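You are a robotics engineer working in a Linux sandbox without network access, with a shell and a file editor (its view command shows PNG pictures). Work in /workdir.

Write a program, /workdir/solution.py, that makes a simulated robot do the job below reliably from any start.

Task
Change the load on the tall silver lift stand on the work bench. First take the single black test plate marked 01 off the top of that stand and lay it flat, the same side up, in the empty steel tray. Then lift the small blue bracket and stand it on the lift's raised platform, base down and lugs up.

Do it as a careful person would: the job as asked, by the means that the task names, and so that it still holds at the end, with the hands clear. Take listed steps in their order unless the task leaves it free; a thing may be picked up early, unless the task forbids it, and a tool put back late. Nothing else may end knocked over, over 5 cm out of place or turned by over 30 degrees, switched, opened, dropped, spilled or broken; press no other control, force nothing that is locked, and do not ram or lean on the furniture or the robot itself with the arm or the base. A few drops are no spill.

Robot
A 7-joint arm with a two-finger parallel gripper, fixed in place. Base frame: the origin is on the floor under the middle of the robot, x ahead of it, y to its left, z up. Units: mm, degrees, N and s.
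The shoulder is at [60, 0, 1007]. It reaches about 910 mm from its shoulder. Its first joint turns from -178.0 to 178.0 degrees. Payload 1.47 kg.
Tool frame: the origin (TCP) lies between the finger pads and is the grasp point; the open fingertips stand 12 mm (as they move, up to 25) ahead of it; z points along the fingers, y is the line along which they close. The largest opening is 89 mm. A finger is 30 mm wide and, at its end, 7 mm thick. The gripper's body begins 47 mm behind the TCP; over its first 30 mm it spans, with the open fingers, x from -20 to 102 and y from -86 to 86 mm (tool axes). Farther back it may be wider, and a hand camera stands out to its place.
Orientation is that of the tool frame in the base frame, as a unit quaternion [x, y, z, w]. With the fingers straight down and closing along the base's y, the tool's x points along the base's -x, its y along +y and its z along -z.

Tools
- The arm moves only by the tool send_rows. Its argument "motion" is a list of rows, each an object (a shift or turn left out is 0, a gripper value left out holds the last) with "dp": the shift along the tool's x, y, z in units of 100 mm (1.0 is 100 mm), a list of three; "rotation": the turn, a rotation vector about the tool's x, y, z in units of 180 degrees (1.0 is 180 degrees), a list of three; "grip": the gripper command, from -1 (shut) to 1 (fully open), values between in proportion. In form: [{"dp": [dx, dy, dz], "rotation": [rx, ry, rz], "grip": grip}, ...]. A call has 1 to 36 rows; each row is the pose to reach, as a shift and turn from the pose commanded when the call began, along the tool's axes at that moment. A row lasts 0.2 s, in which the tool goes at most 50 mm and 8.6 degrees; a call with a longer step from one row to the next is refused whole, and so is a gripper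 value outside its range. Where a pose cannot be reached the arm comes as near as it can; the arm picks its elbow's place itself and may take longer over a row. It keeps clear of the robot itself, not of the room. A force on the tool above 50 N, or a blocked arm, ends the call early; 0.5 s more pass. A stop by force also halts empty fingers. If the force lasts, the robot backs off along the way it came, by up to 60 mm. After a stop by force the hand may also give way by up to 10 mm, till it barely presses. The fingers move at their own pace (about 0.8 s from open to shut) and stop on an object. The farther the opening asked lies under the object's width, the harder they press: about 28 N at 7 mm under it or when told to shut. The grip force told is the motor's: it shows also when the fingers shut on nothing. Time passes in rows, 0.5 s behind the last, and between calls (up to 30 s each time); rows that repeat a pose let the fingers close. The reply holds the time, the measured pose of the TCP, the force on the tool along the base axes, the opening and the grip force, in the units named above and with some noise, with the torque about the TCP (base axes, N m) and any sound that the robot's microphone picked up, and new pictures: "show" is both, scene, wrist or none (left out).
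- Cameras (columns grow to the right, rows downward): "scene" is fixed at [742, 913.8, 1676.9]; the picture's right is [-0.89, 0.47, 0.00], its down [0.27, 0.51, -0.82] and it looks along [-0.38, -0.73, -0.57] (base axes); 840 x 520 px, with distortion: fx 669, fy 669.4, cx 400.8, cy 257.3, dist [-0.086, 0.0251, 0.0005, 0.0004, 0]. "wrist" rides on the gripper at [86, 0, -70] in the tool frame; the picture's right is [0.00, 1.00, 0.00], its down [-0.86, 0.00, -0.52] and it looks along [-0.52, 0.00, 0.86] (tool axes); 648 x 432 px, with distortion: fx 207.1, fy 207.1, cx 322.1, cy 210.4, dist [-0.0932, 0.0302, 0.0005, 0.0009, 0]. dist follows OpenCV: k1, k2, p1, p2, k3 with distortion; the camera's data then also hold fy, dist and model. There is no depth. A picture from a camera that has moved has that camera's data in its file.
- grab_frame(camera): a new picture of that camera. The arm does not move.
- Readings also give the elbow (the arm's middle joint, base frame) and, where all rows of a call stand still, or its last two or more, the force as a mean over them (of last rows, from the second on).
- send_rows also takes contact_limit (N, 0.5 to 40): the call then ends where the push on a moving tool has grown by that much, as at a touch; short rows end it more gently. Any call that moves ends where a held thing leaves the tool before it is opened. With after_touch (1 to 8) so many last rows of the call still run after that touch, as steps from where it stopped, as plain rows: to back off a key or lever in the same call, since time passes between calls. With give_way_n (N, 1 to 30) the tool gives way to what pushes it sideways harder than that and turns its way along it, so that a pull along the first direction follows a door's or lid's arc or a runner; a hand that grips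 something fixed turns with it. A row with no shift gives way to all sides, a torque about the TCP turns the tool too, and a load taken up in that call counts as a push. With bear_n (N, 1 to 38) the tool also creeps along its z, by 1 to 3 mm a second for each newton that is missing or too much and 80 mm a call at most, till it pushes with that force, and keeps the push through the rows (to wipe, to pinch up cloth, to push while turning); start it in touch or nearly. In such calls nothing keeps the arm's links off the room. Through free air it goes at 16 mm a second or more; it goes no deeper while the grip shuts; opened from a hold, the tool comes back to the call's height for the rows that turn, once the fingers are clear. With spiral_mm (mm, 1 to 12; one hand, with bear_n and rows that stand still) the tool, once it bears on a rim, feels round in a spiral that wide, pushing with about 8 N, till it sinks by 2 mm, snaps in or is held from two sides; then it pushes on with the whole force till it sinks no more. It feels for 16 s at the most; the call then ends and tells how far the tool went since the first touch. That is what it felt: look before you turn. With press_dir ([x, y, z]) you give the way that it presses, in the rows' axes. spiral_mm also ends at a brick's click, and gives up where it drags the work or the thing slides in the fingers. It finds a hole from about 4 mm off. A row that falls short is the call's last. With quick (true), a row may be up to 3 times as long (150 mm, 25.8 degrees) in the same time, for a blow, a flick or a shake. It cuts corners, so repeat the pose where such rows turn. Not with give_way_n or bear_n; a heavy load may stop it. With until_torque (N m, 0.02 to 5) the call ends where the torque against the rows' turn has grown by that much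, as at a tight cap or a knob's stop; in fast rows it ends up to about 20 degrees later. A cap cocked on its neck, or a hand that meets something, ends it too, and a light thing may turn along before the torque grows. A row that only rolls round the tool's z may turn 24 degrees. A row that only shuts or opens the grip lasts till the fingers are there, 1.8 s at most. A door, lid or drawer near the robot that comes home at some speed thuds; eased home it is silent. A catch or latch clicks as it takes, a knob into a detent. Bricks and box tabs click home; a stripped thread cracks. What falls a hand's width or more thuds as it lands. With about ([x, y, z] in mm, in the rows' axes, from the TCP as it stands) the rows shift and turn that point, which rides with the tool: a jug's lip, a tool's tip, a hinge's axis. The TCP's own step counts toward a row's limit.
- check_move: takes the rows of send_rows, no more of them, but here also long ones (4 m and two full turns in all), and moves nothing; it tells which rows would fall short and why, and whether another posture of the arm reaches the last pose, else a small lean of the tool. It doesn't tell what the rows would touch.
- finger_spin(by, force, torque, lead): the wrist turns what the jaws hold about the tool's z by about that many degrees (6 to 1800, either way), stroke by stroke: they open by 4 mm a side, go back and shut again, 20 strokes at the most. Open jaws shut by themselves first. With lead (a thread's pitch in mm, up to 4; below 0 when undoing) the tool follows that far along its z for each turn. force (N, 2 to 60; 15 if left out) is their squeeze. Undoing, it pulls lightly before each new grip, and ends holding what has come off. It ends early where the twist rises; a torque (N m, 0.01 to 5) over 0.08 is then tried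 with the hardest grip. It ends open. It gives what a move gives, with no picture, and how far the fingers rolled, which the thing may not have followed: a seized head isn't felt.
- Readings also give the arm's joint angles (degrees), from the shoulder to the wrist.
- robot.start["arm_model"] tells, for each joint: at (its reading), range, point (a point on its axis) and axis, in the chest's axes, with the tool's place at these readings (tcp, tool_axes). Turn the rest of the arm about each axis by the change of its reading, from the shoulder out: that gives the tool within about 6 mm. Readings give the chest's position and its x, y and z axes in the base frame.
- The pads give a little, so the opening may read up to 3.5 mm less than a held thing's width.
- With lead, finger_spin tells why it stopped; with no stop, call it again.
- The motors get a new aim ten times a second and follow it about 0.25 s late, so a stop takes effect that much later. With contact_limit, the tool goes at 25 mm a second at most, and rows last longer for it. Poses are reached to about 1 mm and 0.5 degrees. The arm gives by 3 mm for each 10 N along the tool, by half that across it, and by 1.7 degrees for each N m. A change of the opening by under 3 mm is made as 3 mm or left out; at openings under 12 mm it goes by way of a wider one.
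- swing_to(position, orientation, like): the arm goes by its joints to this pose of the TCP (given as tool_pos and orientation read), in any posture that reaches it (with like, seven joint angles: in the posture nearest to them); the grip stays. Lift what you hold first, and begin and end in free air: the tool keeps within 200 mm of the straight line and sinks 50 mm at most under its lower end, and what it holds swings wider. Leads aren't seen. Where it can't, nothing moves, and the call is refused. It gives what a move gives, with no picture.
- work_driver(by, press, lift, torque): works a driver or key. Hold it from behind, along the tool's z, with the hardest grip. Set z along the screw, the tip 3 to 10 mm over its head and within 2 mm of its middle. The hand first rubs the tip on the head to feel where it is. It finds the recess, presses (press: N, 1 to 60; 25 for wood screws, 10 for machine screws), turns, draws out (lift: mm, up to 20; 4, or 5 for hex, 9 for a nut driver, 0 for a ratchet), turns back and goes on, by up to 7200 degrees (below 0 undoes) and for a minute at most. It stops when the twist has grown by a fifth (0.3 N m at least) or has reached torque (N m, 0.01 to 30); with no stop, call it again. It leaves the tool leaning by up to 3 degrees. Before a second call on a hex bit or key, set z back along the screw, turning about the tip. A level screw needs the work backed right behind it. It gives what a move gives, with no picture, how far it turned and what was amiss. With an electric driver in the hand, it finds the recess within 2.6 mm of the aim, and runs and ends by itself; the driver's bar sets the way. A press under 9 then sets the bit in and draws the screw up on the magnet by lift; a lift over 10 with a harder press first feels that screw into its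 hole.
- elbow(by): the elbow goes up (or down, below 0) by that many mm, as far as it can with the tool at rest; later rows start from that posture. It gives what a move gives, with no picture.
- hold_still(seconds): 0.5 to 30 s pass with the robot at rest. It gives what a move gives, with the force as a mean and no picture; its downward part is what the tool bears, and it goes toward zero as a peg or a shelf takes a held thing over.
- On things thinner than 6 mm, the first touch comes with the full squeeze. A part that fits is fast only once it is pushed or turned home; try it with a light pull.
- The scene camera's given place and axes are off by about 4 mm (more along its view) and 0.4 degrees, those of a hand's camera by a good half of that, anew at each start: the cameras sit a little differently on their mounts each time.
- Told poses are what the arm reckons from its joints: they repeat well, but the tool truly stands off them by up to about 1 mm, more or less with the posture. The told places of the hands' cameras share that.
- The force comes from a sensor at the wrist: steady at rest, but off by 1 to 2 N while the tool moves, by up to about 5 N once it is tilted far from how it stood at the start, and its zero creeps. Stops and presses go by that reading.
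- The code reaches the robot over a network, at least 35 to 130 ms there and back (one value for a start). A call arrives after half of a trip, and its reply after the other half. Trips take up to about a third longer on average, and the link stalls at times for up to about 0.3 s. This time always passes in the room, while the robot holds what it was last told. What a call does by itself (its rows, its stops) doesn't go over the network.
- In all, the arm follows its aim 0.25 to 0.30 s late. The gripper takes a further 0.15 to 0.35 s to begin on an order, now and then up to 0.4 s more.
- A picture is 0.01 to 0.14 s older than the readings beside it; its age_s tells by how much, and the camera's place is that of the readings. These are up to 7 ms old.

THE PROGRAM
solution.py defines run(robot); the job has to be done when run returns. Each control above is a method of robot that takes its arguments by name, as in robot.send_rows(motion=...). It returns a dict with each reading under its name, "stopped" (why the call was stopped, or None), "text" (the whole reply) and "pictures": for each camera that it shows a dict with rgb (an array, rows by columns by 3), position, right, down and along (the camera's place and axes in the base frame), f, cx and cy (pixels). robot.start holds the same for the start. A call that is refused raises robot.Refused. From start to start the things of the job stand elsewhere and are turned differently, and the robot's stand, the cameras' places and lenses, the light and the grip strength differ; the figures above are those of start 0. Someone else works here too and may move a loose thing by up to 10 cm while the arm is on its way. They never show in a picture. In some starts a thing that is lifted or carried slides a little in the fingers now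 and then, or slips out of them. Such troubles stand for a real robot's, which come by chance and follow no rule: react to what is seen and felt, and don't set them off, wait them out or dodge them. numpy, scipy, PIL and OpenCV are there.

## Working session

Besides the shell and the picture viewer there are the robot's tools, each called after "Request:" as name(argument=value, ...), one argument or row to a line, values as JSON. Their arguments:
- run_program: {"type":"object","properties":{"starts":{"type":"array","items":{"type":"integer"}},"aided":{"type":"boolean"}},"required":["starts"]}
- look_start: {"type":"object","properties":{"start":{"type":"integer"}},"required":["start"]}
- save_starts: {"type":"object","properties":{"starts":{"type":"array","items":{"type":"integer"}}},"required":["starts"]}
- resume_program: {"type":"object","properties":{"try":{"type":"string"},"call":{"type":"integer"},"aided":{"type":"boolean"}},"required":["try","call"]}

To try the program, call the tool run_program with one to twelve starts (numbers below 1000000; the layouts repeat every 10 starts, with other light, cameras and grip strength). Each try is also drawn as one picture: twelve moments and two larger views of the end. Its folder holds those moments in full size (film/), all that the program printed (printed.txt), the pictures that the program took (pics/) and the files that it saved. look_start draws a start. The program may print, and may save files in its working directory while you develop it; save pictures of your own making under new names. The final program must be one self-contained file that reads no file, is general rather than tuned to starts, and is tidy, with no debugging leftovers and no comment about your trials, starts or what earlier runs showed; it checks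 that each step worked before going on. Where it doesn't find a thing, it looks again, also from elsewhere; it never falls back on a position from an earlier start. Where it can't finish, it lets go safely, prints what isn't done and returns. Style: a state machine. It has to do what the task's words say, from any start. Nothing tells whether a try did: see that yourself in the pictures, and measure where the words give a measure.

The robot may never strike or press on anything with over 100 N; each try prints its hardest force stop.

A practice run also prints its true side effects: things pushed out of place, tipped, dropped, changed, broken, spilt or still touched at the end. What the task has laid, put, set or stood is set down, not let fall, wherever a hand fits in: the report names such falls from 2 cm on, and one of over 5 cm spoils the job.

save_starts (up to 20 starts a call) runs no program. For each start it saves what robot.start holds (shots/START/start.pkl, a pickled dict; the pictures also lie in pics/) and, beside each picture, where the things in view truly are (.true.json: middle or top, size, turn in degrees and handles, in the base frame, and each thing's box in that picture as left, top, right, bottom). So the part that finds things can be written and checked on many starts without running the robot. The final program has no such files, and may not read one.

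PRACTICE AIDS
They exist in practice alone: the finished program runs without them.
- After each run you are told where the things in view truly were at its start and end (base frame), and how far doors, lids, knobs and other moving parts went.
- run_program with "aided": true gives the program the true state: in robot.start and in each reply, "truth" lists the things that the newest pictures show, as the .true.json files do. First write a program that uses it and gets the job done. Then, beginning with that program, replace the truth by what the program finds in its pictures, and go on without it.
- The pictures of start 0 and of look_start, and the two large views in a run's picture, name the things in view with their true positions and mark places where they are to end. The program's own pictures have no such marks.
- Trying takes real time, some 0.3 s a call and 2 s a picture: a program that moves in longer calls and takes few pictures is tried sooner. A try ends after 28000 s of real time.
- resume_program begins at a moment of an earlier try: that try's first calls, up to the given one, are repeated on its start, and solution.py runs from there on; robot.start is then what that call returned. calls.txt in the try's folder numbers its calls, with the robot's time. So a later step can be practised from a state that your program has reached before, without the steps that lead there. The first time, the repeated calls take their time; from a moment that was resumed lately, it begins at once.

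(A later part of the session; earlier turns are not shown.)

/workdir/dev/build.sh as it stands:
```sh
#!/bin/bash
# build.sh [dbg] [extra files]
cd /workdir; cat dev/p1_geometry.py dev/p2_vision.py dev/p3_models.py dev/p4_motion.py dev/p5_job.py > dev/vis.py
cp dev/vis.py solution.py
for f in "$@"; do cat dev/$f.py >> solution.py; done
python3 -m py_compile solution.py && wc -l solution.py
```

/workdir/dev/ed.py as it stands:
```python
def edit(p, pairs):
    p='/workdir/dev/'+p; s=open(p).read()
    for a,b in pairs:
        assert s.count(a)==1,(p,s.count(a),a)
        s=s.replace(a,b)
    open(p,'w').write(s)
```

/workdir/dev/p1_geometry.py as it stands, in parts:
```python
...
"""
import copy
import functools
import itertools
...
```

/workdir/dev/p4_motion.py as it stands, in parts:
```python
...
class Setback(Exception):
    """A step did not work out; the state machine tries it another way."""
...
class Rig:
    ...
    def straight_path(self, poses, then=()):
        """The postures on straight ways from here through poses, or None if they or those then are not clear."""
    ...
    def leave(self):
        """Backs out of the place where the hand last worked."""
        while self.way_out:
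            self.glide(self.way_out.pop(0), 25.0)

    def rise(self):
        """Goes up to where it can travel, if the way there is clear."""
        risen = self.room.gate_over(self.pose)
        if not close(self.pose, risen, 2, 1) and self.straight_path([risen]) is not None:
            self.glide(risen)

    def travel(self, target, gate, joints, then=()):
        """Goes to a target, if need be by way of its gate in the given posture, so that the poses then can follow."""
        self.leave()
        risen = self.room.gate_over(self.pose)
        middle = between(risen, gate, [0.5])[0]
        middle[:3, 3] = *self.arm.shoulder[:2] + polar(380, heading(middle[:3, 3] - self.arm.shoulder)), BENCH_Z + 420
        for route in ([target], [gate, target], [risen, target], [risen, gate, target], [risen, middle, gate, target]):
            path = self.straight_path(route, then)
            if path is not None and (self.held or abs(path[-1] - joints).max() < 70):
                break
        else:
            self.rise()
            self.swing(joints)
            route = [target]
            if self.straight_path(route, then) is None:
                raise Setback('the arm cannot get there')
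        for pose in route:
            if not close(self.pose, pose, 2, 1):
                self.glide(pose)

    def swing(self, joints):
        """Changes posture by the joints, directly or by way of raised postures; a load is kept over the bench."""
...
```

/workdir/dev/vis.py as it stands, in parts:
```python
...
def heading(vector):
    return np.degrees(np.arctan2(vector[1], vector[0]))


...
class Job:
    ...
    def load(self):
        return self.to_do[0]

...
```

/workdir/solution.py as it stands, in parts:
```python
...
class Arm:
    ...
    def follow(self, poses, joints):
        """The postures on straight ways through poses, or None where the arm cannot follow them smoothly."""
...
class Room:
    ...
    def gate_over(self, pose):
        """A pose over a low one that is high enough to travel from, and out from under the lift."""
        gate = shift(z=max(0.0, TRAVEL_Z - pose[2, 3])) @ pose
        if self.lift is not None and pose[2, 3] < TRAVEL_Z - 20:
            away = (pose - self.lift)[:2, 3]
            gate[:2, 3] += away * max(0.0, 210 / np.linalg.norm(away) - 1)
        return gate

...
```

View /tmp/s123.png

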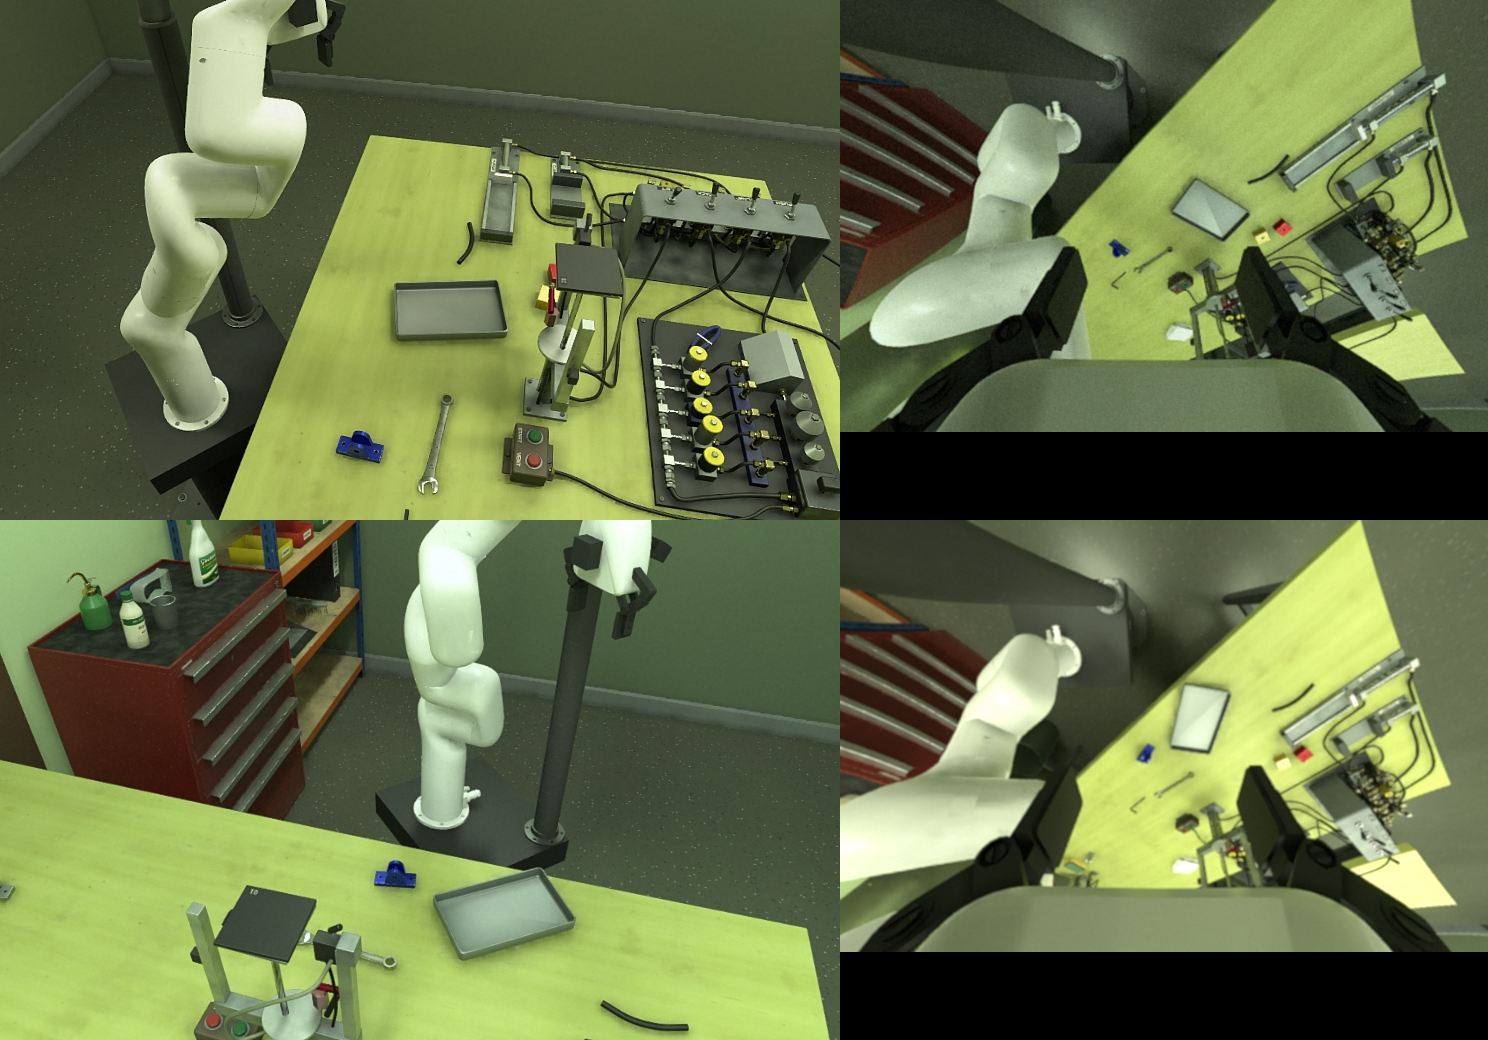

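```bash
cd /workdir && cat > /tmp/m.py <<'EOF'
import sys, json, glob, pickle, numpy as np, cv2
sys.path.insert(0,'dev')
import vis
from PIL import Image
def ray(js, px):
    c = json.load(open(js)); f=np.array([c['f'],c['fy']])
    fl = cv2.undistortPoints(((np.array(px,float)-[c['cx'],c['cy']])/f)[None,None], np.eye(3), np.array(c['dist'],float))[0,0]
    return np.array(c['position']), np.append(fl,1)@np.array([c['right'],c['down'],c['along']])
for js,px in (('runs/038_start123/pics/000_scene.json',(243,313)),('runs/038_start128/pics/000_scene.json',(545,832-520)),('runs/038_start123/pics/000_scene.json',(196,404)),('runs/038_start128/pics/000_scene.json',(441,811-520))):
    o,r = ray(js,px); print((o+r*(745-o[2])/r[2]).round())
rows=[]
for p in sorted(glob.glob('shots/*/start.pkl'), key=lambda s:int(s.split('/')[1])):
    s=pickle.load(open(p,'rb')); rows.append((int(p.split('/')[1]), np.round(s['tool_pos']).tolist(), np.round(s['joint angles']).tolist()))
print(len(rows))
for r in rows: print(r)
EOF
python3 /tmp/m.py; grep -n "mast\|pole\|column" dev/*.py | grep -v "column, row\|column_stack\|row, column" | head
```

```text
[-91. 169. 745.]
[-101.  185.  745.]
[ 69.  -2. 745.]
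[ 63.  17. 745.]
21
(0, [319.0, 32.0, 1342.0], [91.0, -26.0, -39.0, 60.0, -24.0, 138.0, -144.0])
(1, [316.0, 230.0, 1342.0], [42.0, 5.0, 0.0, 41.0, 0.0, 134.0, -138.0])
(2, [313.0, 70.0, 1342.0], [86.0, -22.0, -37.0, 61.0, -19.0, 135.0, -142.0])
(3, [320.0, 23.0, 1342.0], [-104.0, -36.0, 36.0, 57.0, 39.0, 146.0, 140.0])
(4, [175.0, 268.0, 1342.0], [62.0, -8.0, 3.0, 57.0, 1.0, 131.0, -114.0])
(5, [238.0, 214.0, 1342.0], [45.0, -11.0, 4.0, 60.0, 1.0, 131.0, -131.0])
(6, [168.0, 272.0, 1342.0], [64.0, -8.0, 3.0, 57.0, 0.0, 131.0, -112.0])
(7, [321.0, 4.0, 1343.0], [88.0, -27.0, -39.0, 60.0, -26.0, 138.0, -148.0])
(8, [99.0, 305.0, 1342.0], [84.0, -5.0, -1.0, 53.0, -0.0, 132.0, -97.0])
(9, [315.0, -57.0, 1342.0], [-42.0, -15.0, 19.0, 62.0, 6.0, 132.0, 160.0])
(10, [172.0, 270.0, 1342.0], [68.0, -8.0, -1.0, 57.0, -0.0, 131.0, -112.0])
(11, [115.0, 299.0, 1342.0], [70.0, -6.0, 8.0, 54.0, 1.0, 132.0, -101.0])
(12, [302.0, 108.0, 1342.0], [78.0, -18.0, -32.0, 61.0, -12.0, 133.0, -141.0])
(13, [318.0, 42.0, 1342.0], [86.0, -24.0, -38.0, 61.0, -21.0, 136.0, -146.0])
(14, [350.0, 175.0, 1342.0], [22.0, 3.0, 10.0, 43.0, -1.0, 134.0, -148.0])
(15, [319.0, -14.0, 1342.0], [89.0, -29.0, -39.0, 60.0, -29.0, 140.0, -149.0])
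(16, [133.0, 291.0, 1342.0], [69.0, -6.0, 6.0, 55.0, 1.0, 132.0, -105.0])
(17, [300.0, 113.0, 1343.0], [69.0, -16.0, -27.0, 61.0, -10.0, 132.0, -143.0])
(18, [308.0, 89.0, 1342.0], [68.0, -17.0, -28.0, 62.0, -11.0, 133.0, -147.0])
(19, [237.0, 216.0, 1342.0], [45.0, -11.0, 4.0, 59.0, 1.0, 131.0, -130.0])
(123, [30.0, 319.0, 1342.0], [42.0, 32.0, 129.0, 44.0, -49.0, 147.0, -50.0])
dev/final_v1.py:291:    """Points of a square grid on a level; rows run along y, columns along x."""
dev/final_v1.py:1037:            off_column = np.linalg.norm((centres - self.arm.shoulder)[:, :4, :2], axis=-1) > 135
dev/final_v1.py:1038:            reached &= (off_column | (centres[:, :4, 2] > self.arm.shoulder[2] + 160)).all(1)
dev/final_v2.py:299:    """Points of a square grid on a level; rows run along y, columns along x."""
dev/final_v2.py:1047:            off_column = np.linalg.norm((centres - self.arm.shoulder)[:, :4, :2], axis=-1) > 135
dev/final_v2.py:1048:            reached &= (off_column | (centres[:, :4, 2] > self.arm.shoulder[2] + 160)).all(1)
dev/p2_vision.py:117:    """Points of a square grid on a level; rows run along y, columns along x."""
dev/p4_motion.py:166:            off_column = np.linalg.norm((centres - self.arm.shoulder)[:, :4, :2], axis=-1) > 135
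dev/p4_motion.py:167:            reached &= (off_column | (centres[:, :4, 2] > self.arm.shoulder[2] + 160)).all(1)
dev/vis.py:299:    """Points of a square grid on a level; rows run along y, columns along x."""
```

```bash
cd /workdir/dev && python3 - <<'EOF'
from ed import edit
edit('p4_motion.py', [('''    def travel(self, target, gate, joints, then=()):
        """Goes to a target, if need be by way of its gate in the given posture, so that the poses then can follow."""
        self.leave()
        risen = self.room.gate_over(self.pose)
''', '''    def straight_route(self, target, gate, then, joints=None):
        """Poses that lead to a target by straight ways, ending in about the posture if one is given; or None."""
        risen = self.room.gate_over(self.pose)
'''), ('''            if path is not None and (self.held or abs(path[-1] - joints).max() < 70):
                break
        else:
            self.rise()
            self.swing(joints)
            route = [target]
            if self.straight_path(route, then) is None:
                raise Setback('the arm cannot get there')
        for pose in route:
''', '''            if path is not None and (joints is None or abs(path[-1] - joints).max() < 70):
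                return route
        return None

    def travel(self, target, gate, joints, then=()):
        """Goes to a target, if need be by way of its gate in the given posture, so that the poses then can follow."""
        self.leave()
        route = self.straight_route(target, gate, then, None if self.held else joints)
        if route is None:
            self.rise()
            with contextlib.suppress(Refusal):         # then the posture that the arm is in has to do
                self.swing(joints)
            route = self.straight_route(target, gate, then)
        if route is None:
            raise Setback('the arm cannot get there')
        for pose in route:
''')])
edit('p1_geometry.py', [('import copy\n', 'import contextlib\nimport copy\n')])
EOF
./build.sh; cp /workdir/dev/final_v2.py /workdir/solution.py
```

```text
1649 solution.py
```

Request:
save_starts(
  starts=[200,201,202,203,204,205,206,207,208,209,210,211,212,213,214,215,216,217,218,219],
)

```text
shots/200: start.pkl, pics/000_scene.true.json, pics/000_wrist.true.json
shots/201: start.pkl, pics/000_scene.true.json, pics/000_wrist.true.json
shots/202: start.pkl, pics/000_scene.true.json, pics/000_wrist.true.json
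shots/203: start.pkl, pics/000_scene.true.json, pics/000_wrist.true.json
shots/204: start.pkl, pics/000_scene.true.json, pics/000_wrist.true.json
shots/205: start.pkl, pics/000_scene.true.json, pics/000_wrist.true.json
shots/206: start.pkl, pics/000_scene.true.json, pics/000_wrist.true.json
shots/207: start.pkl, pics/000_scene.true.json, pics/000_wrist.true.json
shots/208: start.pkl, pics/000_scene.true.json, pics/000_wrist.true.json
shots/209: start.pkl, pics/000_scene.true.json, pics/000_wrist.true.json
shots/210: start.pkl, pics/000_scene.true.json, pics/000_wrist.true.json
shots/211: start.pkl, pics/000_scene.true.json, pics/000_wrist.true.json
shots/212: start.pkl, pics/000_scene.true.json, pics/000_wrist.true.json
shots/213: start.pkl, pics/000_scene.true.json, pics/000_wrist.true.json
shots/214: start.pkl, pics/000_scene.true.json, pics/000_wrist.true.json
shots/215: start.pkl, pics/000_scene.true.json, pics/000_wrist.true.json
shots/216: start.pkl, pics/000_scene.true.json, pics/000_wrist.true.json
shots/217: start.pkl, pics/000_scene.true.json, pics/000_wrist.true.json
shots/218: start.pkl, pics/000_scene.true.json, pics/000_wrist.true.json
shots/219: start.pkl, pics/000_scene.true.json, pics/000_wrist.true.json
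```

Request:
save_starts(
  starts=[220,221,222,223,224,225,226,227,228,229,230,231,232,233,234,235,236,237,238,239],
)

```text
shots/220: start.pkl, pics/000_scene.true.json, pics/000_wrist.true.json
shots/221: start.pkl, pics/000_scene.true.json, pics/000_wrist.true.json
shots/222: start.pkl, pics/000_scene.true.json, pics/000_wrist.true.json
shots/223: start.pkl, pics/000_scene.true.json, pics/000_wrist.true.json
shots/224: start.pkl, pics/000_scene.true.json, pics/000_wrist.true.json
shots/225: start.pkl, pics/000_scene.true.json, pics/000_wrist.true.json
shots/226: start.pkl, pics/000_scene.true.json, pics/000_wrist.true.json
shots/227: start.pkl, pics/000_scene.true.json, pics/000_wrist.true.json
shots/228: start.pkl, pics/000_scene.true.json, pics/000_wrist.true.json
shots/229: start.pkl, pics/000_scene.true.json, pics/000_wrist.true.json
shots/230: start.pkl, pics/000_scene.true.json, pics/000_wrist.true.json
shots/231: start.pkl, pics/000_scene.true.json, pics/000_wrist.true.json
shots/232: start.pkl, pics/000_scene.true.json, pics/000_wrist.true.json
shots/233: start.pkl, pics/000_scene.true.json, pics/000_wrist.true.json
shots/234: start.pkl, pics/000_scene.true.json, pics/000_wrist.true.json
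shots/235: start.pkl, pics/000_scene.true.json, pics/000_wrist.true.json
shots/236: start.pkl, pics/000_scene.true.json, pics/000_wrist.true.json
shots/237: start.pkl, pics/000_scene.true.json, pics/000_wrist.true.json
shots/238: start.pkl, pics/000_scene.true.json, pics/000_wrist.true.json
shots/239: start.pkl, pics/000_scene.true.json, pics/000_wrist.true.json
```

Request:
save_starts(
  starts=[240,241,242,243,244,245,246,247,248,249,250,251,252,253,254,255,256,257,258,259],
)

```text
shots/240: start.pkl, pics/000_scene.true.json, pics/000_wrist.true.json
shots/241: start.pkl, pics/000_scene.true.json, pics/000_wrist.true.json
shots/242: start.pkl, pics/000_scene.true.json, pics/000_wrist.true.json
shots/243: start.pkl, pics/000_scene.true.json, pics/000_wrist.true.json
shots/244: start.pkl, pics/000_scene.true.json, pics/000_wrist.true.json
shots/245: start.pkl, pics/000_scene.true.json, pics/000_wrist.true.json
shots/246: start.pkl, pics/000_scene.true.json, pics/000_wrist.true.json
shots/247: start.pkl, pics/000_scene.true.json, pics/000_wrist.true.json
shots/248: start.pkl, pics/000_scene.true.json, pics/000_wrist.true.json
shots/249: start.pkl, pics/000_scene.true.json, pics/000_wrist.true.json
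shots/250: start.pkl, pics/000_scene.true.json, pics/000_wrist.true.json
shots/251: start.pkl, pics/000_scene.true.json, pics/000_wrist.true.json
shots/252: start.pkl, pics/000_scene.true.json, pics/000_wrist.true.json
shots/253: start.pkl, pics/000_scene.true.json, pics/000_wrist.true.json
shots/254: start.pkl, pics/000_scene.true.json, pics/000_wrist.true.json
shots/255: start.pkl, pics/000_scene.true.json, pics/000_wrist.true.json
shots/256: start.pkl, pics/000_scene.true.json, pics/000_wrist.true.json
shots/257: start.pkl, pics/000_scene.true.json, pics/000_wrist.true.json
shots/258: start.pkl, pics/000_scene.true.json, pics/000_wrist.true.json
shots/259: start.pkl, pics/000_scene.true.json, pics/000_wrist.true.json
```

Request:
save_starts(
  starts=[260,261,262,263,264,265,266,267,268,269,270,271,272,273,274,275,276,277,278,279],
)

```text
shots/260: start.pkl, pics/000_scene.true.json, pics/000_wrist.true.json
shots/261: start.pkl, pics/000_scene.true.json, pics/000_wrist.true.json
shots/262: start.pkl, pics/000_scene.true.json, pics/000_wrist.true.json
shots/263: start.pkl, pics/000_scene.true.json, pics/000_wrist.true.json
shots/264: start.pkl, pics/000_scene.true.json, pics/000_wrist.true.json
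shots/265: start.pkl, pics/000_scene.true.json, pics/000_wrist.true.json
shots/266: start.pkl, pics/000_scene.true.json, pics/000_wrist.true.json
shots/267: start.pkl, pics/000_scene.true.json, pics/000_wrist.true.json
shots/268: start.pkl, pics/000_scene.true.json, pics/000_wrist.true.json
shots/269: start.pkl, pics/000_scene.true.json, pics/000_wrist.true.json
shots/270: start.pkl, pics/000_scene.true.json, pics/000_wrist.true.json
shots/271: start.pkl, pics/000_scene.true.json, pics/000_wrist.true.json
shots/272: start.pkl, pics/000_scene.true.json, pics/000_wrist.true.json
shots/273: start.pkl, pics/000_scene.true.json, pics/000_wrist.true.json
shots/274: start.pkl, pics/000_scene.true.json, pics/000_wrist.true.json
shots/275: start.pkl, pics/000_scene.true.json, pics/000_wrist.true.json
shots/276: start.pkl, pics/000_scene.true.json, pics/000_wrist.true.json
shots/277: start.pkl, pics/000_scene.true.json, pics/000_wrist.true.json
shots/278: start.pkl, pics/000_scene.true.json, pics/000_wrist.true.json
shots/279: start.pkl, pics/000_scene.true.json, pics/000_wrist.true.json
```

```bash
cd /workdir && cat > /tmp/m2.py <<'EOF'
import sys, json, glob, pickle, numpy as np
sys.path.insert(0,'dev')
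import vis
rows=[]
for p in sorted(glob.glob('shots/*/start.pkl'), key=lambda s:int(s.split('/')[1])):
    s=pickle.load(open(p,'rb'))
    class R: start=s
    job=vis.Job(R)
    rows.append((round(vis.heading(s['tool_pos'])), int(p.split('/')[1]), np.round(s['tool_pos']).astype(int).tolist(), np.round(s['joint angles']).astype(int).tolist(), round(job.room.facing), [np.round(l[:2]).astype(int).tolist() for l in job.bracket.leads]))
for r in sorted(rows): print(r)
EOF
python3 /tmp/m2.py
```

```text
(-10, 9, [315, -57, 1342], [-42, -15, 19, 62, 6, 132, 160], 42, [[350, 31]])
(-9, 210, [317, -49, 1342], [-109, -31, 39, 59, 32, 142, 132], 43, [[527, 86]])
(-9, 212, [316, -50, 1342], [-46, -16, 21, 62, 8, 132, 160], 44, [[403, 97]])
(-8, 244, [317, -44, 1342], [-115, -34, 38, 58, 36, 145, 128], 44, [[561, -16]])
(-8, 252, [318, -45, 1342], [-48, -16, 23, 62, 8, 132, 160], 45, [[404, 88]])
(-8, 255, [317, -44, 1342], [-109, -31, 39, 59, 32, 142, 132], 43, [[524, 76]])
(-3, 15, [319, -14, 1342], [89, -29, -39, 60, -29, 140, -149], 42, [[521, 77]])
(-2, 224, [320, -10, 1342], [81, -26, -39, 60, -24, 138, -153], 44, [[561, -19]])
(0, 205, [320, 0, 1342], [87, -27, -39, 60, -26, 139, -149], 30, [[520, 76]])
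(1, 7, [321, 4, 1343], [88, -27, -39, 60, -26, 138, -148], 46, [[467, -49]])
(2, 234, [320, 9, 1343], [76, -23, -38, 61, -20, 136, -154], 45, [[561, -16]])
(3, 226, [320, 17, 1343], [92, -27, -39, 60, -26, 139, -145], 41, [[256, 242]])
(4, 3, [320, 23, 1342], [-104, -36, 36, 57, 39, 146, 140], 36, [[384, 184]])
(4, 219, [319, 25, 1343], [84, -24, -38, 61, -22, 136, -148], 42, [[348, 38]])
(6, 0, [319, 32, 1342], [91, -26, -39, 60, -24, 138, -144], 43, [[523, 85]])
(6, 237, [319, 34, 1343], [85, -24, -38, 61, -21, 136, -147], 37, [[468, -47]])
(7, 13, [318, 42, 1342], [86, -24, -38, 61, -21, 136, -146], 44, [[396, 178]])
(8, 222, [317, 44, 1343], [94, -26, -39, 60, -24, 138, -141], 44, [[404, 88]])
(12, 206, [314, 65, 1342], [84, -22, -37, 61, -18, 135, -144], 32, [[242, 229]])
(13, 2, [313, 70, 1342], [86, -22, -37, 61, -19, 135, -142], 45, [[409, 92]])
(13, 273, [312, 73, 1342], [89, -22, -38, 61, -20, 136, -141], 40, [[400, 181]])
(13, 277, [312, 71, 1342], [89, -22, -38, 61, -20, 136, -141], 30, [[464, -49]])
(14, 216, [418, 108, 1229], [113, -38, -53, 82, -34, 118, -130], 41, [[255, 241]])
(16, 18, [308, 89, 1342], [68, -17, -28, 62, -11, 133, -147], 38, [[319, 266]])
(16, 263, [308, 88, 1343], [84, -20, -36, 61, -16, 134, -141], 40, [[395, 186]])
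(16, 267, [308, 87, 1342], [76, -18, -33, 62, -14, 133, -145], 44, [[465, -49]])
(16, 275, [309, 86, 1342], [76, -19, -33, 61, -14, 134, -145], 44, [[518, 78]])
(17, 218, [306, 93, 1342], [77, -18, -32, 61, -13, 133, -144], 40, [[336, 268]])
(17, 276, [305, 96, 1342], [76, -18, -32, 61, -13, 133, -143], 42, [[246, 230]])
(18, 271, [305, 99, 1343], [76, -18, -32, 61, -13, 133, -143], 38, [[335, 135]])
(20, 12, [302, 108, 1342], [78, -18, -32, 61, -12, 133, -141], 44, [[404, 96]])
(21, 17, [300, 113, 1343], [69, -16, -27, 61, -10, 132, -143], 44, [[460, -45]])
(23, 248, [294, 128, 1342], [54, -14, -16, 62, -5, 132, -145], 24, [[317, 266]])
(23, 274, [294, 126, 1342], [55, -14, -17, 62, -6, 132, -146], 44, [[560, -15]])
(24, 211, [293, 128, 1342], [47, -14, -12, 62, -4, 131, -147], 43, [[338, 132]])
(24, 239, [292, 132, 1342], [55, -14, -16, 62, -5, 132, -145], 45, [[353, 36]])
(24, 258, [293, 130, 1342], [57, -14, -18, 62, -6, 132, -144], 40, [[327, 265]])
(24, 265, [292, 132, 1342], [64, -15, -22, 61, -7, 132, -142], 43, [[522, 78]])
(25, 278, [355, 164, 1342], [23, 3, 7, 44, 0, 134, -151], 40, [[333, 273]])
(27, 14, [350, 175, 1342], [22, 3, 10, 43, -1, 134, -148], 34, [[565, -15]])
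(28, 270, [346, 184, 1342], [25, 3, 8, 43, -1, 134, -147], 44, [[524, 85]])
(30, 261, [338, 198, 1342], [37, 4, -2, 43, 0, 134, -145], 32, [[334, 136]])
(32, 241, [332, 207, 1342], [28, 4, 11, 42, -1, 134, -142], 32, [[332, 140]])
(34, 208, [323, 221, 1343], [46, 4, -7, 41, 1, 134, -140], 41, [[326, 268]])
(34, 250, [325, 218, 1342], [31, 5, 10, 41, -1, 134, -140], 43, [[523, 85]])
(35, 238, [261, 185, 1375], [52, 2, -11, 34, 0, 144, -138], 24, [[311, 266]])
(35, 247, [322, 222, 1342], [43, 5, -3, 41, 0, 134, -140], 44, [[471, -31]])
(35, 269, [305, 211, 1342], [39, -1, 2, 49, 0, 132, -139], 26, [[354, 39]])
(36, 1, [316, 230, 1342], [42, 5, 0, 41, 0, 134, -138], 44, [[329, 131]])
(39, 221, [306, 244, 1342], [49, 6, -6, 40, 1, 134, -136], 44, [[341, 134]])
(40, 272, [302, 249, 1343], [48, 6, -3, 40, 1, 135, -134], 43, [[397, 97]])
(41, 254, [243, 209, 1342], [44, -11, 4, 60, 1, 131, -132], 40, [[557, -12]])
(42, 5, [238, 214, 1342], [45, -11, 4, 60, 1, 131, -131], 46, [[519, 77]])
(42, 19, [237, 216, 1342], [45, -11, 4, 59, 1, 131, -130], 45, [[349, 38]])
(42, 230, [239, 214, 1342], [52, -11, -1, 60, 0, 131, -129], 40, [[521, 87]])
(44, 262, [232, 221, 1342], [46, -11, 5, 59, 1, 131, -129], 33, [[397, 98]])
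(46, 251, [223, 230, 1342], [49, -10, 4, 59, 1, 131, -126], 39, [[349, 132]])
(47, 242, [218, 235, 1343], [47, -10, 6, 58, 2, 131, -126], 43, [[397, 96]])
(49, 236, [210, 242, 1342], [50, -10, 6, 58, 1, 131, -123], 29, [[242, 230]])
(50, 209, [205, 246, 1342], [48, -10, 8, 58, 2, 131, -122], 44, [[345, 41]])
(50, 214, [205, 246, 1342], [53, -10, 5, 58, 1, 131, -122], 39, [[585, -14]])
(50, 232, [208, 244, 1342], [48, -10, 8, 58, 2, 131, -123], 45, [[399, 94]])
(51, 213, [201, 250, 1342], [52, -9, 6, 58, 1, 131, -121], 43, [[391, 181]])
(51, 243, [201, 249, 1342], [50, -10, 8, 58, 2, 131, -121], 35, [[385, 184]])
(51, 257, [202, 249, 1342], [54, -9, 5, 58, 1, 131, -121], 34, [[467, -39]])
(52, 249, [197, 252, 1342], [54, -9, 5, 58, 1, 131, -120], 46, [[348, 40]])
(53, 201, [194, 256, 1341], [52, -9, 8, 58, 2, 131, -119], 42, [[336, 137]])
(53, 215, [193, 255, 1342], [54, -9, 6, 58, 1, 131, -119], 44, [[519, 81]])
(54, 240, [187, 260, 1342], [65, -9, -1, 57, 0, 131, -116], 41, [[522, 89]])
(54, 253, [190, 258, 1342], [65, -9, -1, 58, 0, 131, -116], 29, [[390, 185]])
(54, 264, [188, 259, 1342], [60, -9, 3, 58, 1, 131, -117], 38, [[574, -21]])
(55, 200, [182, 262, 1342], [61, -9, 3, 57, 1, 131, -116], 41, [[520, 89]])
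(55, 256, [182, 263, 1341], [53, -9, 9, 57, 2, 131, -117], 30, [[243, 232]])
(55, 260, [183, 263, 1342], [61, -9, 3, 57, 1, 131, -116], 38, [[526, 91]])
(56, 228, [180, 265, 1342], [61, -8, 3, 57, 1, 131, -115], 35, [[323, 268]])
(57, 4, [175, 268, 1342], [62, -8, 3, 57, 1, 131, -114], 37, [[581, -8]])
(57, 10, [172, 270, 1342], [68, -8, -1, 57, 0, 131, -112], 38, [[519, 89]])
(57, 207, [177, 267, 1342], [62, -8, 3, 57, 1, 131, -114], 29, [[461, -38]])
(58, 6, [168, 272, 1342], [64, -8, 3, 57, 0, 131, -112], 41, [[255, 233]])
(59, 220, [163, 276, 1342], [61, -8, 6, 56, 1, 131, -112], 38, [[523, 92]])
(60, 268, [162, 277, 1342], [62, -8, 6, 56, 1, 131, -111], 38, [[327, 269]])
(63, 279, [160, 320, 1342], [71, 2, 2, 44, 0, 134, -108], 43, [[347, 45]])
(64, 231, [141, 288, 1342], [71, -7, 3, 55, 0, 131, -106], 38, [[329, 137]])
(66, 16, [133, 291, 1342], [69, -6, 6, 55, 1, 132, -105], 41, [[247, 240]])
(66, 225, [131, 292, 1342], [67, -6, 8, 55, 1, 132, -105], 43, [[515, 79]])
(68, 202, [121, 297, 1342], [69, -6, 8, 54, 1, 132, -103], 42, [[396, 101]])
(69, 11, [115, 299, 1342], [70, -6, 8, 54, 1, 132, -101], 44, [[343, 130]])
(72, 8, [99, 305, 1342], [84, -5, -1, 53, 0, 132, -97], 32, [[317, 272]])
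(72, 204, [100, 304, 1342], [72, -5, 8, 54, 1, 132, -99], 38, [[570, -9]])
(74, 229, [91, 307, 1342], [76, -5, 8, 53, 1, 132, -96], 42, [[347, 45]])
(74, 245, [87, 308, 1342], [74, -5, 9, 53, 1, 132, -96], 35, [[524, 88]])
(75, 246, [81, 310, 1342], [76, -4, 9, 52, 1, 132, -94], 37, [[249, 233]])
(76, 203, [78, 310, 1342], [76, -4, 9, 52, 1, 132, -94], 33, [[395, 186]])
(77, 217, [74, 312, 1342], [78, -4, 9, 52, 1, 132, -93], 38, [[475, -56]])
(77, 233, [74, 311, 1342], [78, -4, 9, 52, 1, 132, -93], 44, [[397, 187]])
(78, 235, [65, 314, 1342], [80, -4, 8, 52, 1, 132, -92], 44, [[533, 80]])
(78, 259, [68, 313, 1342], [85, -4, 3, 52, 0, 132, -92], 35, [[351, 41]])
(79, 266, [60, 315, 1343], [81, -3, 8, 51, 1, 132, -91], 48, [[249, 227]])
(80, 227, [57, 315, 1342], [87, -3, 4, 51, 0, 132, -90], 35, [[469, -48]])
(84, 223, [31, 320, 1342], [32, 26, 120, 46, -38, 142, -56], 54, [[385, 177]])
(85, 123, [30, 319, 1342], [42, 32, 129, 44, -49, 147, -50], 58, [[385, 180]])
```

```bash
cd /workdir && dev/build.sh dbg x_survey
```

```text
1737 solution.py
```

Request:
run_program(
  starts=[123,128,223,216,238,244,210,227,222,212,248,279],
  aided=true,
)

```text
start 123: the program ran to its end; ended at 16 s after 24 calls; force stops 0; side effects: none; picture: runs/045_start123/film.png
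truly, at the start (base frame, mm): black test plate middle [491.0, 478.0, 1216.0], turned -43.0 degrees; parts tray top [254.0, 459.0, 903.0], turned 58.0 degrees; small blue bracket middle [394.0, 180.0, 919.0], turned 42.0 degrees; lift platen top top [491.0, 478.0, 1213.0], turned -45.0 degrees
truly, at the end (base frame, mm): black test plate middle [491.0, 478.0, 1216.0], turned -43.0 degrees; parts tray top [254.0, 459.0, 903.0], turned 58.0 degrees; small blue bracket middle [394.0, 180.0, 919.0], turned 42.0 degrees; lift platen top top [491.0, 478.0, 1213.0], turned -45.0 degrees; lift platen middle [491.0, 478.0, 1181.0], slid to 100.0 (shut 0.0, open 100.0)
truly, parts that move: lift platen slides from 0 (shut) to 100 (open) mm: 100 at the start, 100 to 100 on the way, 100 at the end; air start button slides from 0 (shut) to 3 (open) mm: -0 at the start, -0 to -0 on the way, -0 at the end; air vent button slides from 0 (shut) to 3 (open) mm: -0 at the start, -0 to -0 on the way, -0 at the end

start 128: the program ran to its end; ended at 17 s after 25 calls; force stops 0; side effects: none; picture: runs/045_start128/film.png
truly, at the start (base frame, mm): black test plate middle [597.0, 514.0, 1216.0], turned -43.0 degrees; parts tray top [204.0, 421.0, 903.0], turned 170.0 degrees; small blue bracket middle [321.0, 270.0, 919.0], turned -34.0 degrees; lift platen top top [597.0, 514.0, 1213.0], turned -45.0 degrees
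truly, at the end (base frame, mm): black test plate middle [597.0, 514.0, 1216.0], turned -43.0 degrees; parts tray top [204.0, 421.0, 903.0], turned 170.0 degrees; small blue bracket middle [321.0, 270.0, 919.0], turned -34.0 degrees; lift platen top top [597.0, 514.0, 1213.0], turned -45.0 degrees
truly, parts that move: lift platen slides from 0 (shut) to 100 (open) mm: 100 at the start, 100 to 100 on the way, 100 at the end; air start button slides from 0 (shut) to 3 (open) mm: -0 at the start, -0 to -0 on the way, -0 at the end; air vent button slides from 0 (shut) to 3 (open) mm: -0 at the start, -0 to -0 on the way, -0 at the end

start 223: the program ran to its end; ended at 16 s after 24 calls; force stops 0; side effects: none; picture: runs/045_start223/film.png
truly, at the start (base frame, mm): black test plate middle [491.0, 478.0, 1216.0], turned -43.0 degrees; parts tray top [254.0, 459.0, 903.0], turned 58.0 degrees; small blue bracket middle [394.0, 180.0, 919.0], turned 42.0 degrees; lift platen top top [491.0, 478.0, 1213.0], turned -45.0 degrees
truly, at the end (base frame, mm): black test plate middle [491.0, 478.0, 1216.0], turned -43.0 degrees; parts tray top [254.0, 459.0, 903.0], turned 58.0 degrees; small blue bracket middle [394.0, 180.0, 919.0], turned 42.0 degrees; lift platen top top [491.0, 478.0, 1213.0], turned -45.0 degrees; lift platen middle [491.0, 478.0, 1181.0], slid to 100.0 (shut 0.0, open 100.0)
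truly, parts that move: lift platen slides from 0 (shut) to 100 (open) mm: 100 at the start, 100 to 100 on the way, 100 at the end; air start button slides from 0 (shut) to 3 (open) mm: -0 at the start, -0 to -0 on the way, -0 at the end; air vent button slides from 0 (shut) to 3 (open) mm: -0 at the start, -0 to -0 on the way, -0 at the end

start 216: the program ran to its end; ended at 10 s after 6 calls; force stops 0; side effects: none; picture: runs/045_start216/film.png
truly, at the start (base frame, mm): black test plate middle [526.0, 443.0, 1216.0], turned -43.0 degrees; parts tray top [175.0, 377.0, 903.0], turned 137.0 degrees; small blue bracket middle [245.0, 234.0, 919.0], turned -140.0 degrees; lift platen top top [526.0, 443.0, 1213.0], turned -45.0 degrees; lift platen middle [526.0, 443.0, 1181.0], slid to 100.0 (shut 0.0, open 100.0); spanner middle [496.0, 243.0, 904.0], turned -48.0 degrees; hex key middle [602.0, 122.0, 902.0], turned -42.0 degrees; air vent button middle [604.0, 338.0, 938.0], slid to -0.0 (shut 0.0, open 3.0); air start button middle [576.0, 366.0, 938.0], slid to -0.0 (shut 0.0, open 3.0)
truly, at the end (base frame, mm): black test plate middle [526.0, 443.0, 1216.0], turned -43.0 degrees; parts tray top [175.0, 377.0, 903.0], turned 137.0 degrees; small blue bracket middle [245.0, 234.0, 919.0], turned -140.0 degrees; lift platen top top [526.0, 443.0, 1213.0], turned -45.0 degrees; lift platen middle [526.0, 443.0, 1181.0], slid to 100.0 (shut 0.0, open 100.0)
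truly, parts that move: lift platen slides from 0 (shut) to 100 (open) mm: 100 at the start, 100 to 100 on the way, 100 at the end; air vent button slides from 0 (shut) to 3 (open) mm: -0 at the start, -0 to -0 on the way, -0 at the end; air start button slides from 0 (shut) to 3 (open) mm: -0 at the start, -0 to -0 on the way, -0 at the end

start 238: the program ran to its end; ended at 9 s after 8 calls; force stops 0; side effects: none; picture: runs/045_start238/film.png
truly, at the start (base frame, mm): black test plate middle [597.0, 514.0, 1216.0], turned -43.0 degrees; parts tray top [204.0, 421.0, 903.0], turned 170.0 degrees; small blue bracket middle [321.0, 270.0, 919.0], turned -34.0 degrees; lift platen top top [597.0, 514.0, 1213.0], turned -45.0 degrees
truly, at the end (base frame, mm): black test plate middle [597.0, 514.0, 1216.0], turned -43.0 degrees; parts tray top [204.0, 421.0, 903.0], turned 170.0 degrees; small blue bracket middle [321.0, 270.0, 919.0], turned -34.0 degrees; lift platen top top [597.0, 514.0, 1213.0], turned -45.0 degrees
truly, parts that move: lift platen slides from 0 (shut) to 100 (open) mm: 100 at the start, 100 to 100 on the way, 100 at the end

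start 244: the program ran to its end; ended at 9 s after 8 calls; force stops 0; side effects: none; picture: runs/045_start244/film.png
truly, at the start (base frame, mm): black test plate middle [561.0, 478.0, 1216.0], turned -43.0 degrees; parts tray top [406.0, 450.0, 903.0], turned 123.0 degrees; small blue bracket middle [573.0, -15.0, 919.0], turned 7.0 degrees; lift platen top top [561.0, 478.0, 1213.0], turned -45.0 degrees
truly, at the end (base frame, mm): black test plate middle [561.0, 478.0, 1216.0], turned -43.0 degrees; parts tray top [406.0, 450.0, 903.0], turned 123.0 degrees; small blue bracket middle [573.0, -15.0, 919.0], turned 7.0 degrees; lift platen top top [561.0, 478.0, 1213.0], turned -45.0 degrees; lift platen middle [561.0, 478.0, 1181.0], slid to 100.0 (shut 0.0, open 100.0)
truly, parts that move: lift platen slides from 0 (shut) to 100 (open) mm: 100 at the start, 100 to 100 on the way, 100 at the end

start 210: the program ran to its end; ended at 9 s after 8 calls; force stops 0; side effects: none; picture: runs/045_start210/film.png
truly, at the start (base frame, mm): black test plate middle [597.0, 513.0, 1216.0], turned -43.0 degrees; parts tray top [333.0, 363.0, 903.0], turned -64.0 degrees; small blue bracket middle [533.0, 88.0, 919.0], turned 169.0 degrees; lift platen top top [597.0, 513.0, 1213.0], turned -45.0 degrees
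truly, at the end (base frame, mm): black test plate middle [597.0, 513.0, 1216.0], turned -43.0 degrees; parts tray top [333.0, 363.0, 903.0], turned -64.0 degrees; small blue bracket middle [533.0, 88.0, 919.0], turned 169.0 degrees; lift platen top top [597.0, 513.0, 1213.0], turned -45.0 degrees; lift platen middle [597.0, 513.0, 1181.0], slid to 100.0 (shut 0.0, open 100.0)
truly, parts that move: lift platen slides from 0 (shut) to 100 (open) mm: 100 at the start, 100 to 100 on the way, 100 at the end

start 227: the program ran to its end; ended at 10 s after 6 calls; force stops 0; side effects: none; picture: runs/045_start227/film.png
truly, at the start (base frame, mm): black test plate middle [491.0, 478.0, 1216.0], turned -43.0 degrees; parts tray top [290.0, 266.0, 903.0], turned 53.0 degrees; small blue bracket middle [472.0, -52.0, 919.0], turned -61.0 degrees; lift platen top top [491.0, 478.0, 1213.0], turned -45.0 degrees
truly, at the end (base frame, mm): black test plate middle [491.0, 478.0, 1216.0], turned -43.0 degrees; parts tray top [290.0, 266.0, 903.0], turned 53.0 degrees; small blue bracket middle [472.0, -52.0, 919.0], turned -61.0 degrees; lift platen top top [491.0, 478.0, 1213.0], turned -45.0 degrees; lift platen middle [491.0, 478.0, 1181.0], slid to 100.0 (shut 0.0, open 100.0)
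truly, parts that move: lift platen slides from 0 (shut) to 100 (open) mm: 100 at the start, 100 to 100 on the way, 100 at the end

start 222: the program ran to its end; ended at 10 s after 6 calls; force stops 0; side effects: none; picture: runs/045_start222/film.png
truly, at the start (base frame, mm): black test plate middle [526.0, 443.0, 1216.0], turned -43.0 degrees; parts tray top [327.0, 314.0, 903.0], turned 141.0 degrees; small blue bracket middle [407.0, 91.0, 919.0], turned 141.0 degrees; lift platen top top [526.0, 443.0, 1213.0], turned -45.0 degrees
truly, at the end (base frame, mm): black test plate middle [526.0, 443.0, 1216.0], turned -43.0 degrees; parts tray top [327.0, 314.0, 903.0], turned 141.0 degrees; small blue bracket middle [407.0, 91.0, 919.0], turned 141.0 degrees; lift platen top top [526.0, 443.0, 1213.0], turned -45.0 degrees; lift platen middle [526.0, 443.0, 1181.0], slid to 100.0 (shut 0.0, open 100.0)
truly, parts that move: lift platen slides from 0 (shut) to 100 (open) mm: 100 at the start, 100 to 100 on the way, 100 at the end

start 212: the program ran to its end; ended at 10 s after 9 calls; force stops 0; side effects: none; picture: runs/045_start212/film.png
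truly, at the start (base frame, mm): black test plate middle [526.0, 443.0, 1216.0], turned -43.0 degrees; parts tray top [327.0, 314.0, 903.0], turned 141.0 degrees; small blue bracket middle [407.0, 91.0, 919.0], turned 141.0 degrees; lift platen top top [526.0, 443.0, 1213.0], turned -45.0 degrees
truly, at the end (base frame, mm): black test plate middle [526.0, 443.0, 1216.0], turned -43.0 degrees; parts tray top [327.0, 314.0, 903.0], turned 141.0 degrees; small blue bracket middle [407.0, 91.0, 919.0], turned 141.0 degrees; lift platen top top [526.0, 443.0, 1213.0], turned -45.0 degrees; lift platen middle [526.0, 443.0, 1181.0], slid to 100.0 (shut 0.0, open 100.0)
truly, parts that move: lift platen slides from 0 (shut) to 100 (open) mm: 100 at the start, 100 to 100 on the way, 100 at the end

start 248: the program ran to its end; ended at 10 s after 6 calls; force stops 0; side effects: none; picture: runs/045_start248/film.png
truly, at the start (base frame, mm): black test plate middle [597.0, 514.0, 1216.0], turned -43.0 degrees; parts tray top [204.0, 421.0, 903.0], turned 170.0 degrees; small blue bracket middle [321.0, 270.0, 919.0], turned -34.0 degrees; lift platen top top [597.0, 514.0, 1213.0], turned -45.0 degrees
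truly, at the end (base frame, mm): black test plate middle [597.0, 514.0, 1216.0], turned -43.0 degrees; parts tray top [204.0, 421.0, 903.0], turned 170.0 degrees; small blue bracket middle [321.0, 270.0, 919.0], turned -34.0 degrees; lift platen top top [597.0, 514.0, 1213.0], turned -45.0 degrees
truly, parts that move: lift platen slides from 0 (shut) to 100 (open) mm: 100 at the start, 100 to 100 on the way, 100 at the end

start 279: the program ran to its end; ended at 10 s after 6 calls; force stops 0; side effects: none; picture: runs/045_start279/film.png
truly, at the start (base frame, mm): black test plate middle [561.0, 408.0, 1216.0], turned -43.0 degrees; parts tray top [312.0, 359.0, 903.0], turned -125.0 degrees; small blue bracket middle [355.0, 36.0, 919.0], turned -58.0 degrees; lift platen top top [561.0, 408.0, 1213.0], turned -45.0 degrees; lift platen middle [561.0, 408.0, 1181.0], slid to 100.0 (shut 0.0, open 100.0)
truly, at the end (base frame, mm): black test plate middle [561.0, 408.0, 1216.0], turned -43.0 degrees; parts tray top [312.0, 359.0, 903.0], turned -125.0 degrees; small blue bracket middle [355.0, 36.0, 919.0], turned -58.0 degrees; lift platen top top [561.0, 408.0, 1213.0], turned -45.0 degrees; lift platen middle [561.0, 408.0, 1181.0], slid to 100.0 (shut 0.0, open 100.0)
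truly, parts that move: lift platen slides from 0 (shut) to 100 (open) mm: 100 at the start, 100 to 100 on the way, 100 at the end
```

```bash
cd /workdir && dev/build.sh; for s in 123 128 223; do echo "== $s"; cut -c1-190 runs/045_start$s/printed.txt | grep -v '^\s*$' | grep -v "ask\|END"; done; for s in 216 238 244 210 227 222 212 248 279; do echo "== $s"; grep -E "REFUSED|SURVEY:|<< survey" runs/045_start$s/printed.txt | cut -c1-160; done
```

```text
1649 solution.py
== 123
start J [41.7, 31.6, 128.6, 43.8, -49.3, 147.3, -49.7] [29.6, 319.0, 1342.1] [-0.001, 1.0, 0.0, 0.0]
>> survey
    REFUSED swing_to it found no way there; nothing moved
    REFUSED swing_to it found no way there; nothing moved
    swing n=0 t=2.9 p=[-9.1, 329.2, 1333.5] F=[-1.0, -0.5, 0.4] w=88.7 g=0.0 J=[43, 26, 119, 48, -46, 142, -45] L=None 
    REFUSED swing_to it found no way there; nothing moved
    REFUSED swing_to it found no way there; nothing moved
    send_ n=23 t=8.5 p=[174.3, 342.0, 1369.4] F=[0.1, 0.5, 0.5] w=88.7 g=0.1 J=[-13, 50, 157, 90, -65, 112, 46] L=100.0 
    view 001 
    swing n=0 t=11.2 p=[136.4, 436.8, 1185.1] F=[-0.1, 0.0, 0.0] w=88.7 g=0.1 J=[-5, 27, 120, 91, -43, 104, 29] L=100.0 
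    swing n=0 t=12.8 p=[198.8, 430.4, 1106.4] F=[-0.2, 0.1, 0.4] w=88.7 g=0.0 J=[6, 6, 80, 93, -22, 96, 13] L=100.0 
    swing n=0 t=14.4 p=[283.4, 380.6, 1182.2] F=[-0.1, -0.1, 0.0] w=88.7 g=0.0 J=[16, -13, 43, 94, -3, 88, -2] L=100.0 
    swing n=0 t=15.9 p=[319.9, 248.8, 1370.1] F=[0.0, 0.0, 0.4] w=88.7 g=0.1 J=[23, -34, 7, 95, 17, 81, -18] L=100.0 
    view 002 
<< survey cpu 4.7 the test plate [ 492.8  479.8 1215.2] yaw 45.6 slope 0.0 TRUE [491.0, 478.0, 1216.0] -43.0 tilt 0 [1213.0, 1218.0]
   tray [253.8 459.8 900. ] yaw 58.0 slope 0.0  TRUE [254.0, 459.0, 903.0] 58.0 tilt None None lift [ 492.8  479.8 1212.7] yaw 45.6 slope 0.0
== 128
start J [33.8, 24.3, 117.1, 45.3, -35.3, 140.7, -55.6] [15.0, 320.3, 1342.5] [0.0, 1.0, 0.0, -0.001]
>> survey
    REFUSED swing_to it found no way there; nothing moved
    REFUSED swing_to it found no way there; nothing moved
    swing n=0 t=2.8 p=[-3.8, 338.4, 1327.4] F=[0.0, -0.2, -0.3] w=88.7 g=0.0 J=[34, 20, 110, 50, -33, 136, -50] L=None 
    REFUSED swing_to it found no way there; nothing moved
    swing n=0 t=3.8 p=[-9.6, 347.5, 1320.0] F=[-0.1, -0.1, -0.2] w=88.7 g=0.1 J=[35, 17, 104, 51, -30, 134, -48] L=None 
    REFUSED swing_to it found no way there; nothing moved
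    send_ n=25 t=9.7 p=[276.6, 287.5, 1369.7] F=[0.3, -0.3, -0.1] w=88.7 g=0.0 J=[-36, 48, 157, 91, -62, 109, 45] L=100.0 
    view 001 
    swing n=0 t=12.0 p=[281.3, 387.8, 1181.9] F=[-0.1, 0.0, -0.4] w=88.7 g=0.1 J=[-26, 27, 120, 92, -42, 102, 29] L=100.0 
    swing n=0 t=13.6 p=[337.2, 361.7, 1104.4] F=[-0.1, -0.1, -0.3] w=88.7 g=0.0 J=[-14, 7, 81, 93, -22, 95, 14] L=100.0 
    swing n=0 t=15.2 p=[399.1, 286.8, 1182.8] F=[0.2, -0.3, -0.3] w=88.7 g=0.1 J=[-4, -13, 43, 94, -3, 88, -2] L=100.0 
    swing n=0 t=16.8 p=[386.0, 151.9, 1370.5] F=[0.4, -0.5, 0.0] w=88.7 g=0.1 J=[5, -34, 7, 95, 17, 81, -17] L=100.0 
    view 002 
<< survey cpu 4.6 the test plate [ 600.1  516.6 1218.2] yaw 48.2 slope 0.0 TRUE [597.0, 514.0, 1216.0] -43.0 tilt 0 [1213.0, 1218.0]
   tray [206.5 421.8 900. ] yaw 170.0 slope 0.0  TRUE [204.0, 421.0, 903.0] 170.0 tilt None None lift [ 600.1  516.6 1215.7] yaw 48.2 slope 0.0
== 223
start J [31.8, 25.9, 120.2, 45.7, -37.6, 141.7, -56.3] [31.3, 319.8, 1342.5] [0.001, 1.0, 0.001, -0.001]
>> survey
    REFUSED swing_to it found no way there; nothing moved
    REFUSED swing_to it found no way there; nothing moved
    swing n=0 t=2.7 p=[2.7, 337.6, 1327.7] F=[0.0, -0.1, 0.3] w=89.0 g=0.1 J=[34, 22, 111, 50, -35, 137, -51] L=None 
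    REFUSED swing_to it found no way there; nothing moved
    REFUSED swing_to it found no way there; nothing moved
    send_ n=24 t=8.4 p=[193.6, 333.0, 1371.4] F=[0.4, 0.0, 0.2] w=89.0 g=0.0 J=[-28, 46, 157, 91, -57, 105, 43] L=100.0 
    view 001 
    swing n=0 t=10.8 p=[188.6, 432.3, 1181.9] F=[0.1, -0.2, 0.1] w=89.0 g=0.1 J=[-17, 25, 120, 92, -38, 99, 28] L=100.0 
    swing n=0 t=12.4 p=[250.3, 420.6, 1106.5] F=[0.0, 0.0, 0.0] w=89.0 g=0.1 J=[-1, 5, 79, 93, -19, 93, 12] L=100.0 
    swing n=0 t=13.8 p=[319.9, 363.3, 1187.6] F=[-0.1, 0.2, 0.0] w=89.0 g=0.0 J=[8, -14, 44, 94, -2, 87, -2] L=100.0 
    swing n=0 t=15.4 p=[335.0, 231.9, 1369.3] F=[0.3, 0.0, 0.1] w=89.0 g=0.0 J=[20, -34, 7, 95, 17, 81, -17] L=100.0 
    view 002 
<< survey cpu 4.3 the test plate [ 492.1  480.6 1215.3] yaw 46.4 slope 0.0 TRUE [491.0, 478.0, 1216.0] -43.0 tilt 0 [1213.0, 1218.0]
   tray [253.4 462.6 900. ] yaw 57.7 slope 0.0  TRUE [254.0, 459.0, 903.0] 58.0 tilt None None lift [ 492.1  480.6 1212.8] yaw 46.4 slope 0.0
== 216
<< survey cpu 4.0 the test plate [ 526.2  444.2 1217.2] yaw 46.9 slope 0.0 TRUE [526.0, 443.0, 1216.0] -43.0 tilt 0 [1213.0, 1218.0]
== 238
<< survey cpu 4.3 the test plate [ 598.1  518.6 1215.3] yaw 47.4 slope 0.0 TRUE [597.0, 514.0, 1216.0] -43.0 tilt 0 [1213.0, 1218.0]
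== 244
<< survey cpu 4.4 the test plate [ 559.8  482.8 1209.1] yaw 46.8 slope 0.0 TRUE [561.0, 478.0, 1216.0] -43.0 tilt 0 [1213.0, 1218.0]
== 210
<< survey cpu 4.5 the test plate [ 598.8  514.  1213.6] yaw 47.3 slope 0.0 TRUE [597.0, 513.0, 1216.0] -43.0 tilt 0 [1213.0, 1218.0]
== 227
<< survey cpu 4.1 the test plate [ 490.   479.9 1213.7] yaw 47.4 slope 0.0 TRUE [491.0, 478.0, 1216.0] -43.0 tilt 0 [1213.0, 1218.0]
== 222
<< survey cpu 4.3 the test plate [ 526.8  444.4 1215.5] yaw 46.5 slope 0.0 TRUE [526.0, 443.0, 1216.0] -43.0 tilt 0 [1213.0, 1218.0]
== 212
<< survey cpu 4.4 the test plate [ 524.5  445.8 1215. ] yaw 47.5 slope 0.0 TRUE [526.0, 443.0, 1216.0] -43.0 tilt 0 [1213.0, 1218.0]
== 248
<< survey cpu 4.3 the test plate [ 595.5  515.3 1218.3] yaw 47.1 slope 0.0 TRUE [597.0, 514.0, 1216.0] -43.0 tilt 0 [1213.0, 1218.0]
== 279
<< survey cpu 4.3 the test plate [ 560.6  409.1 1213.3] yaw 46.3 slope 0.0 TRUE [561.0, 408.0, 1216.0] -43.0 tilt 0 [1213.0, 1218.0]
```

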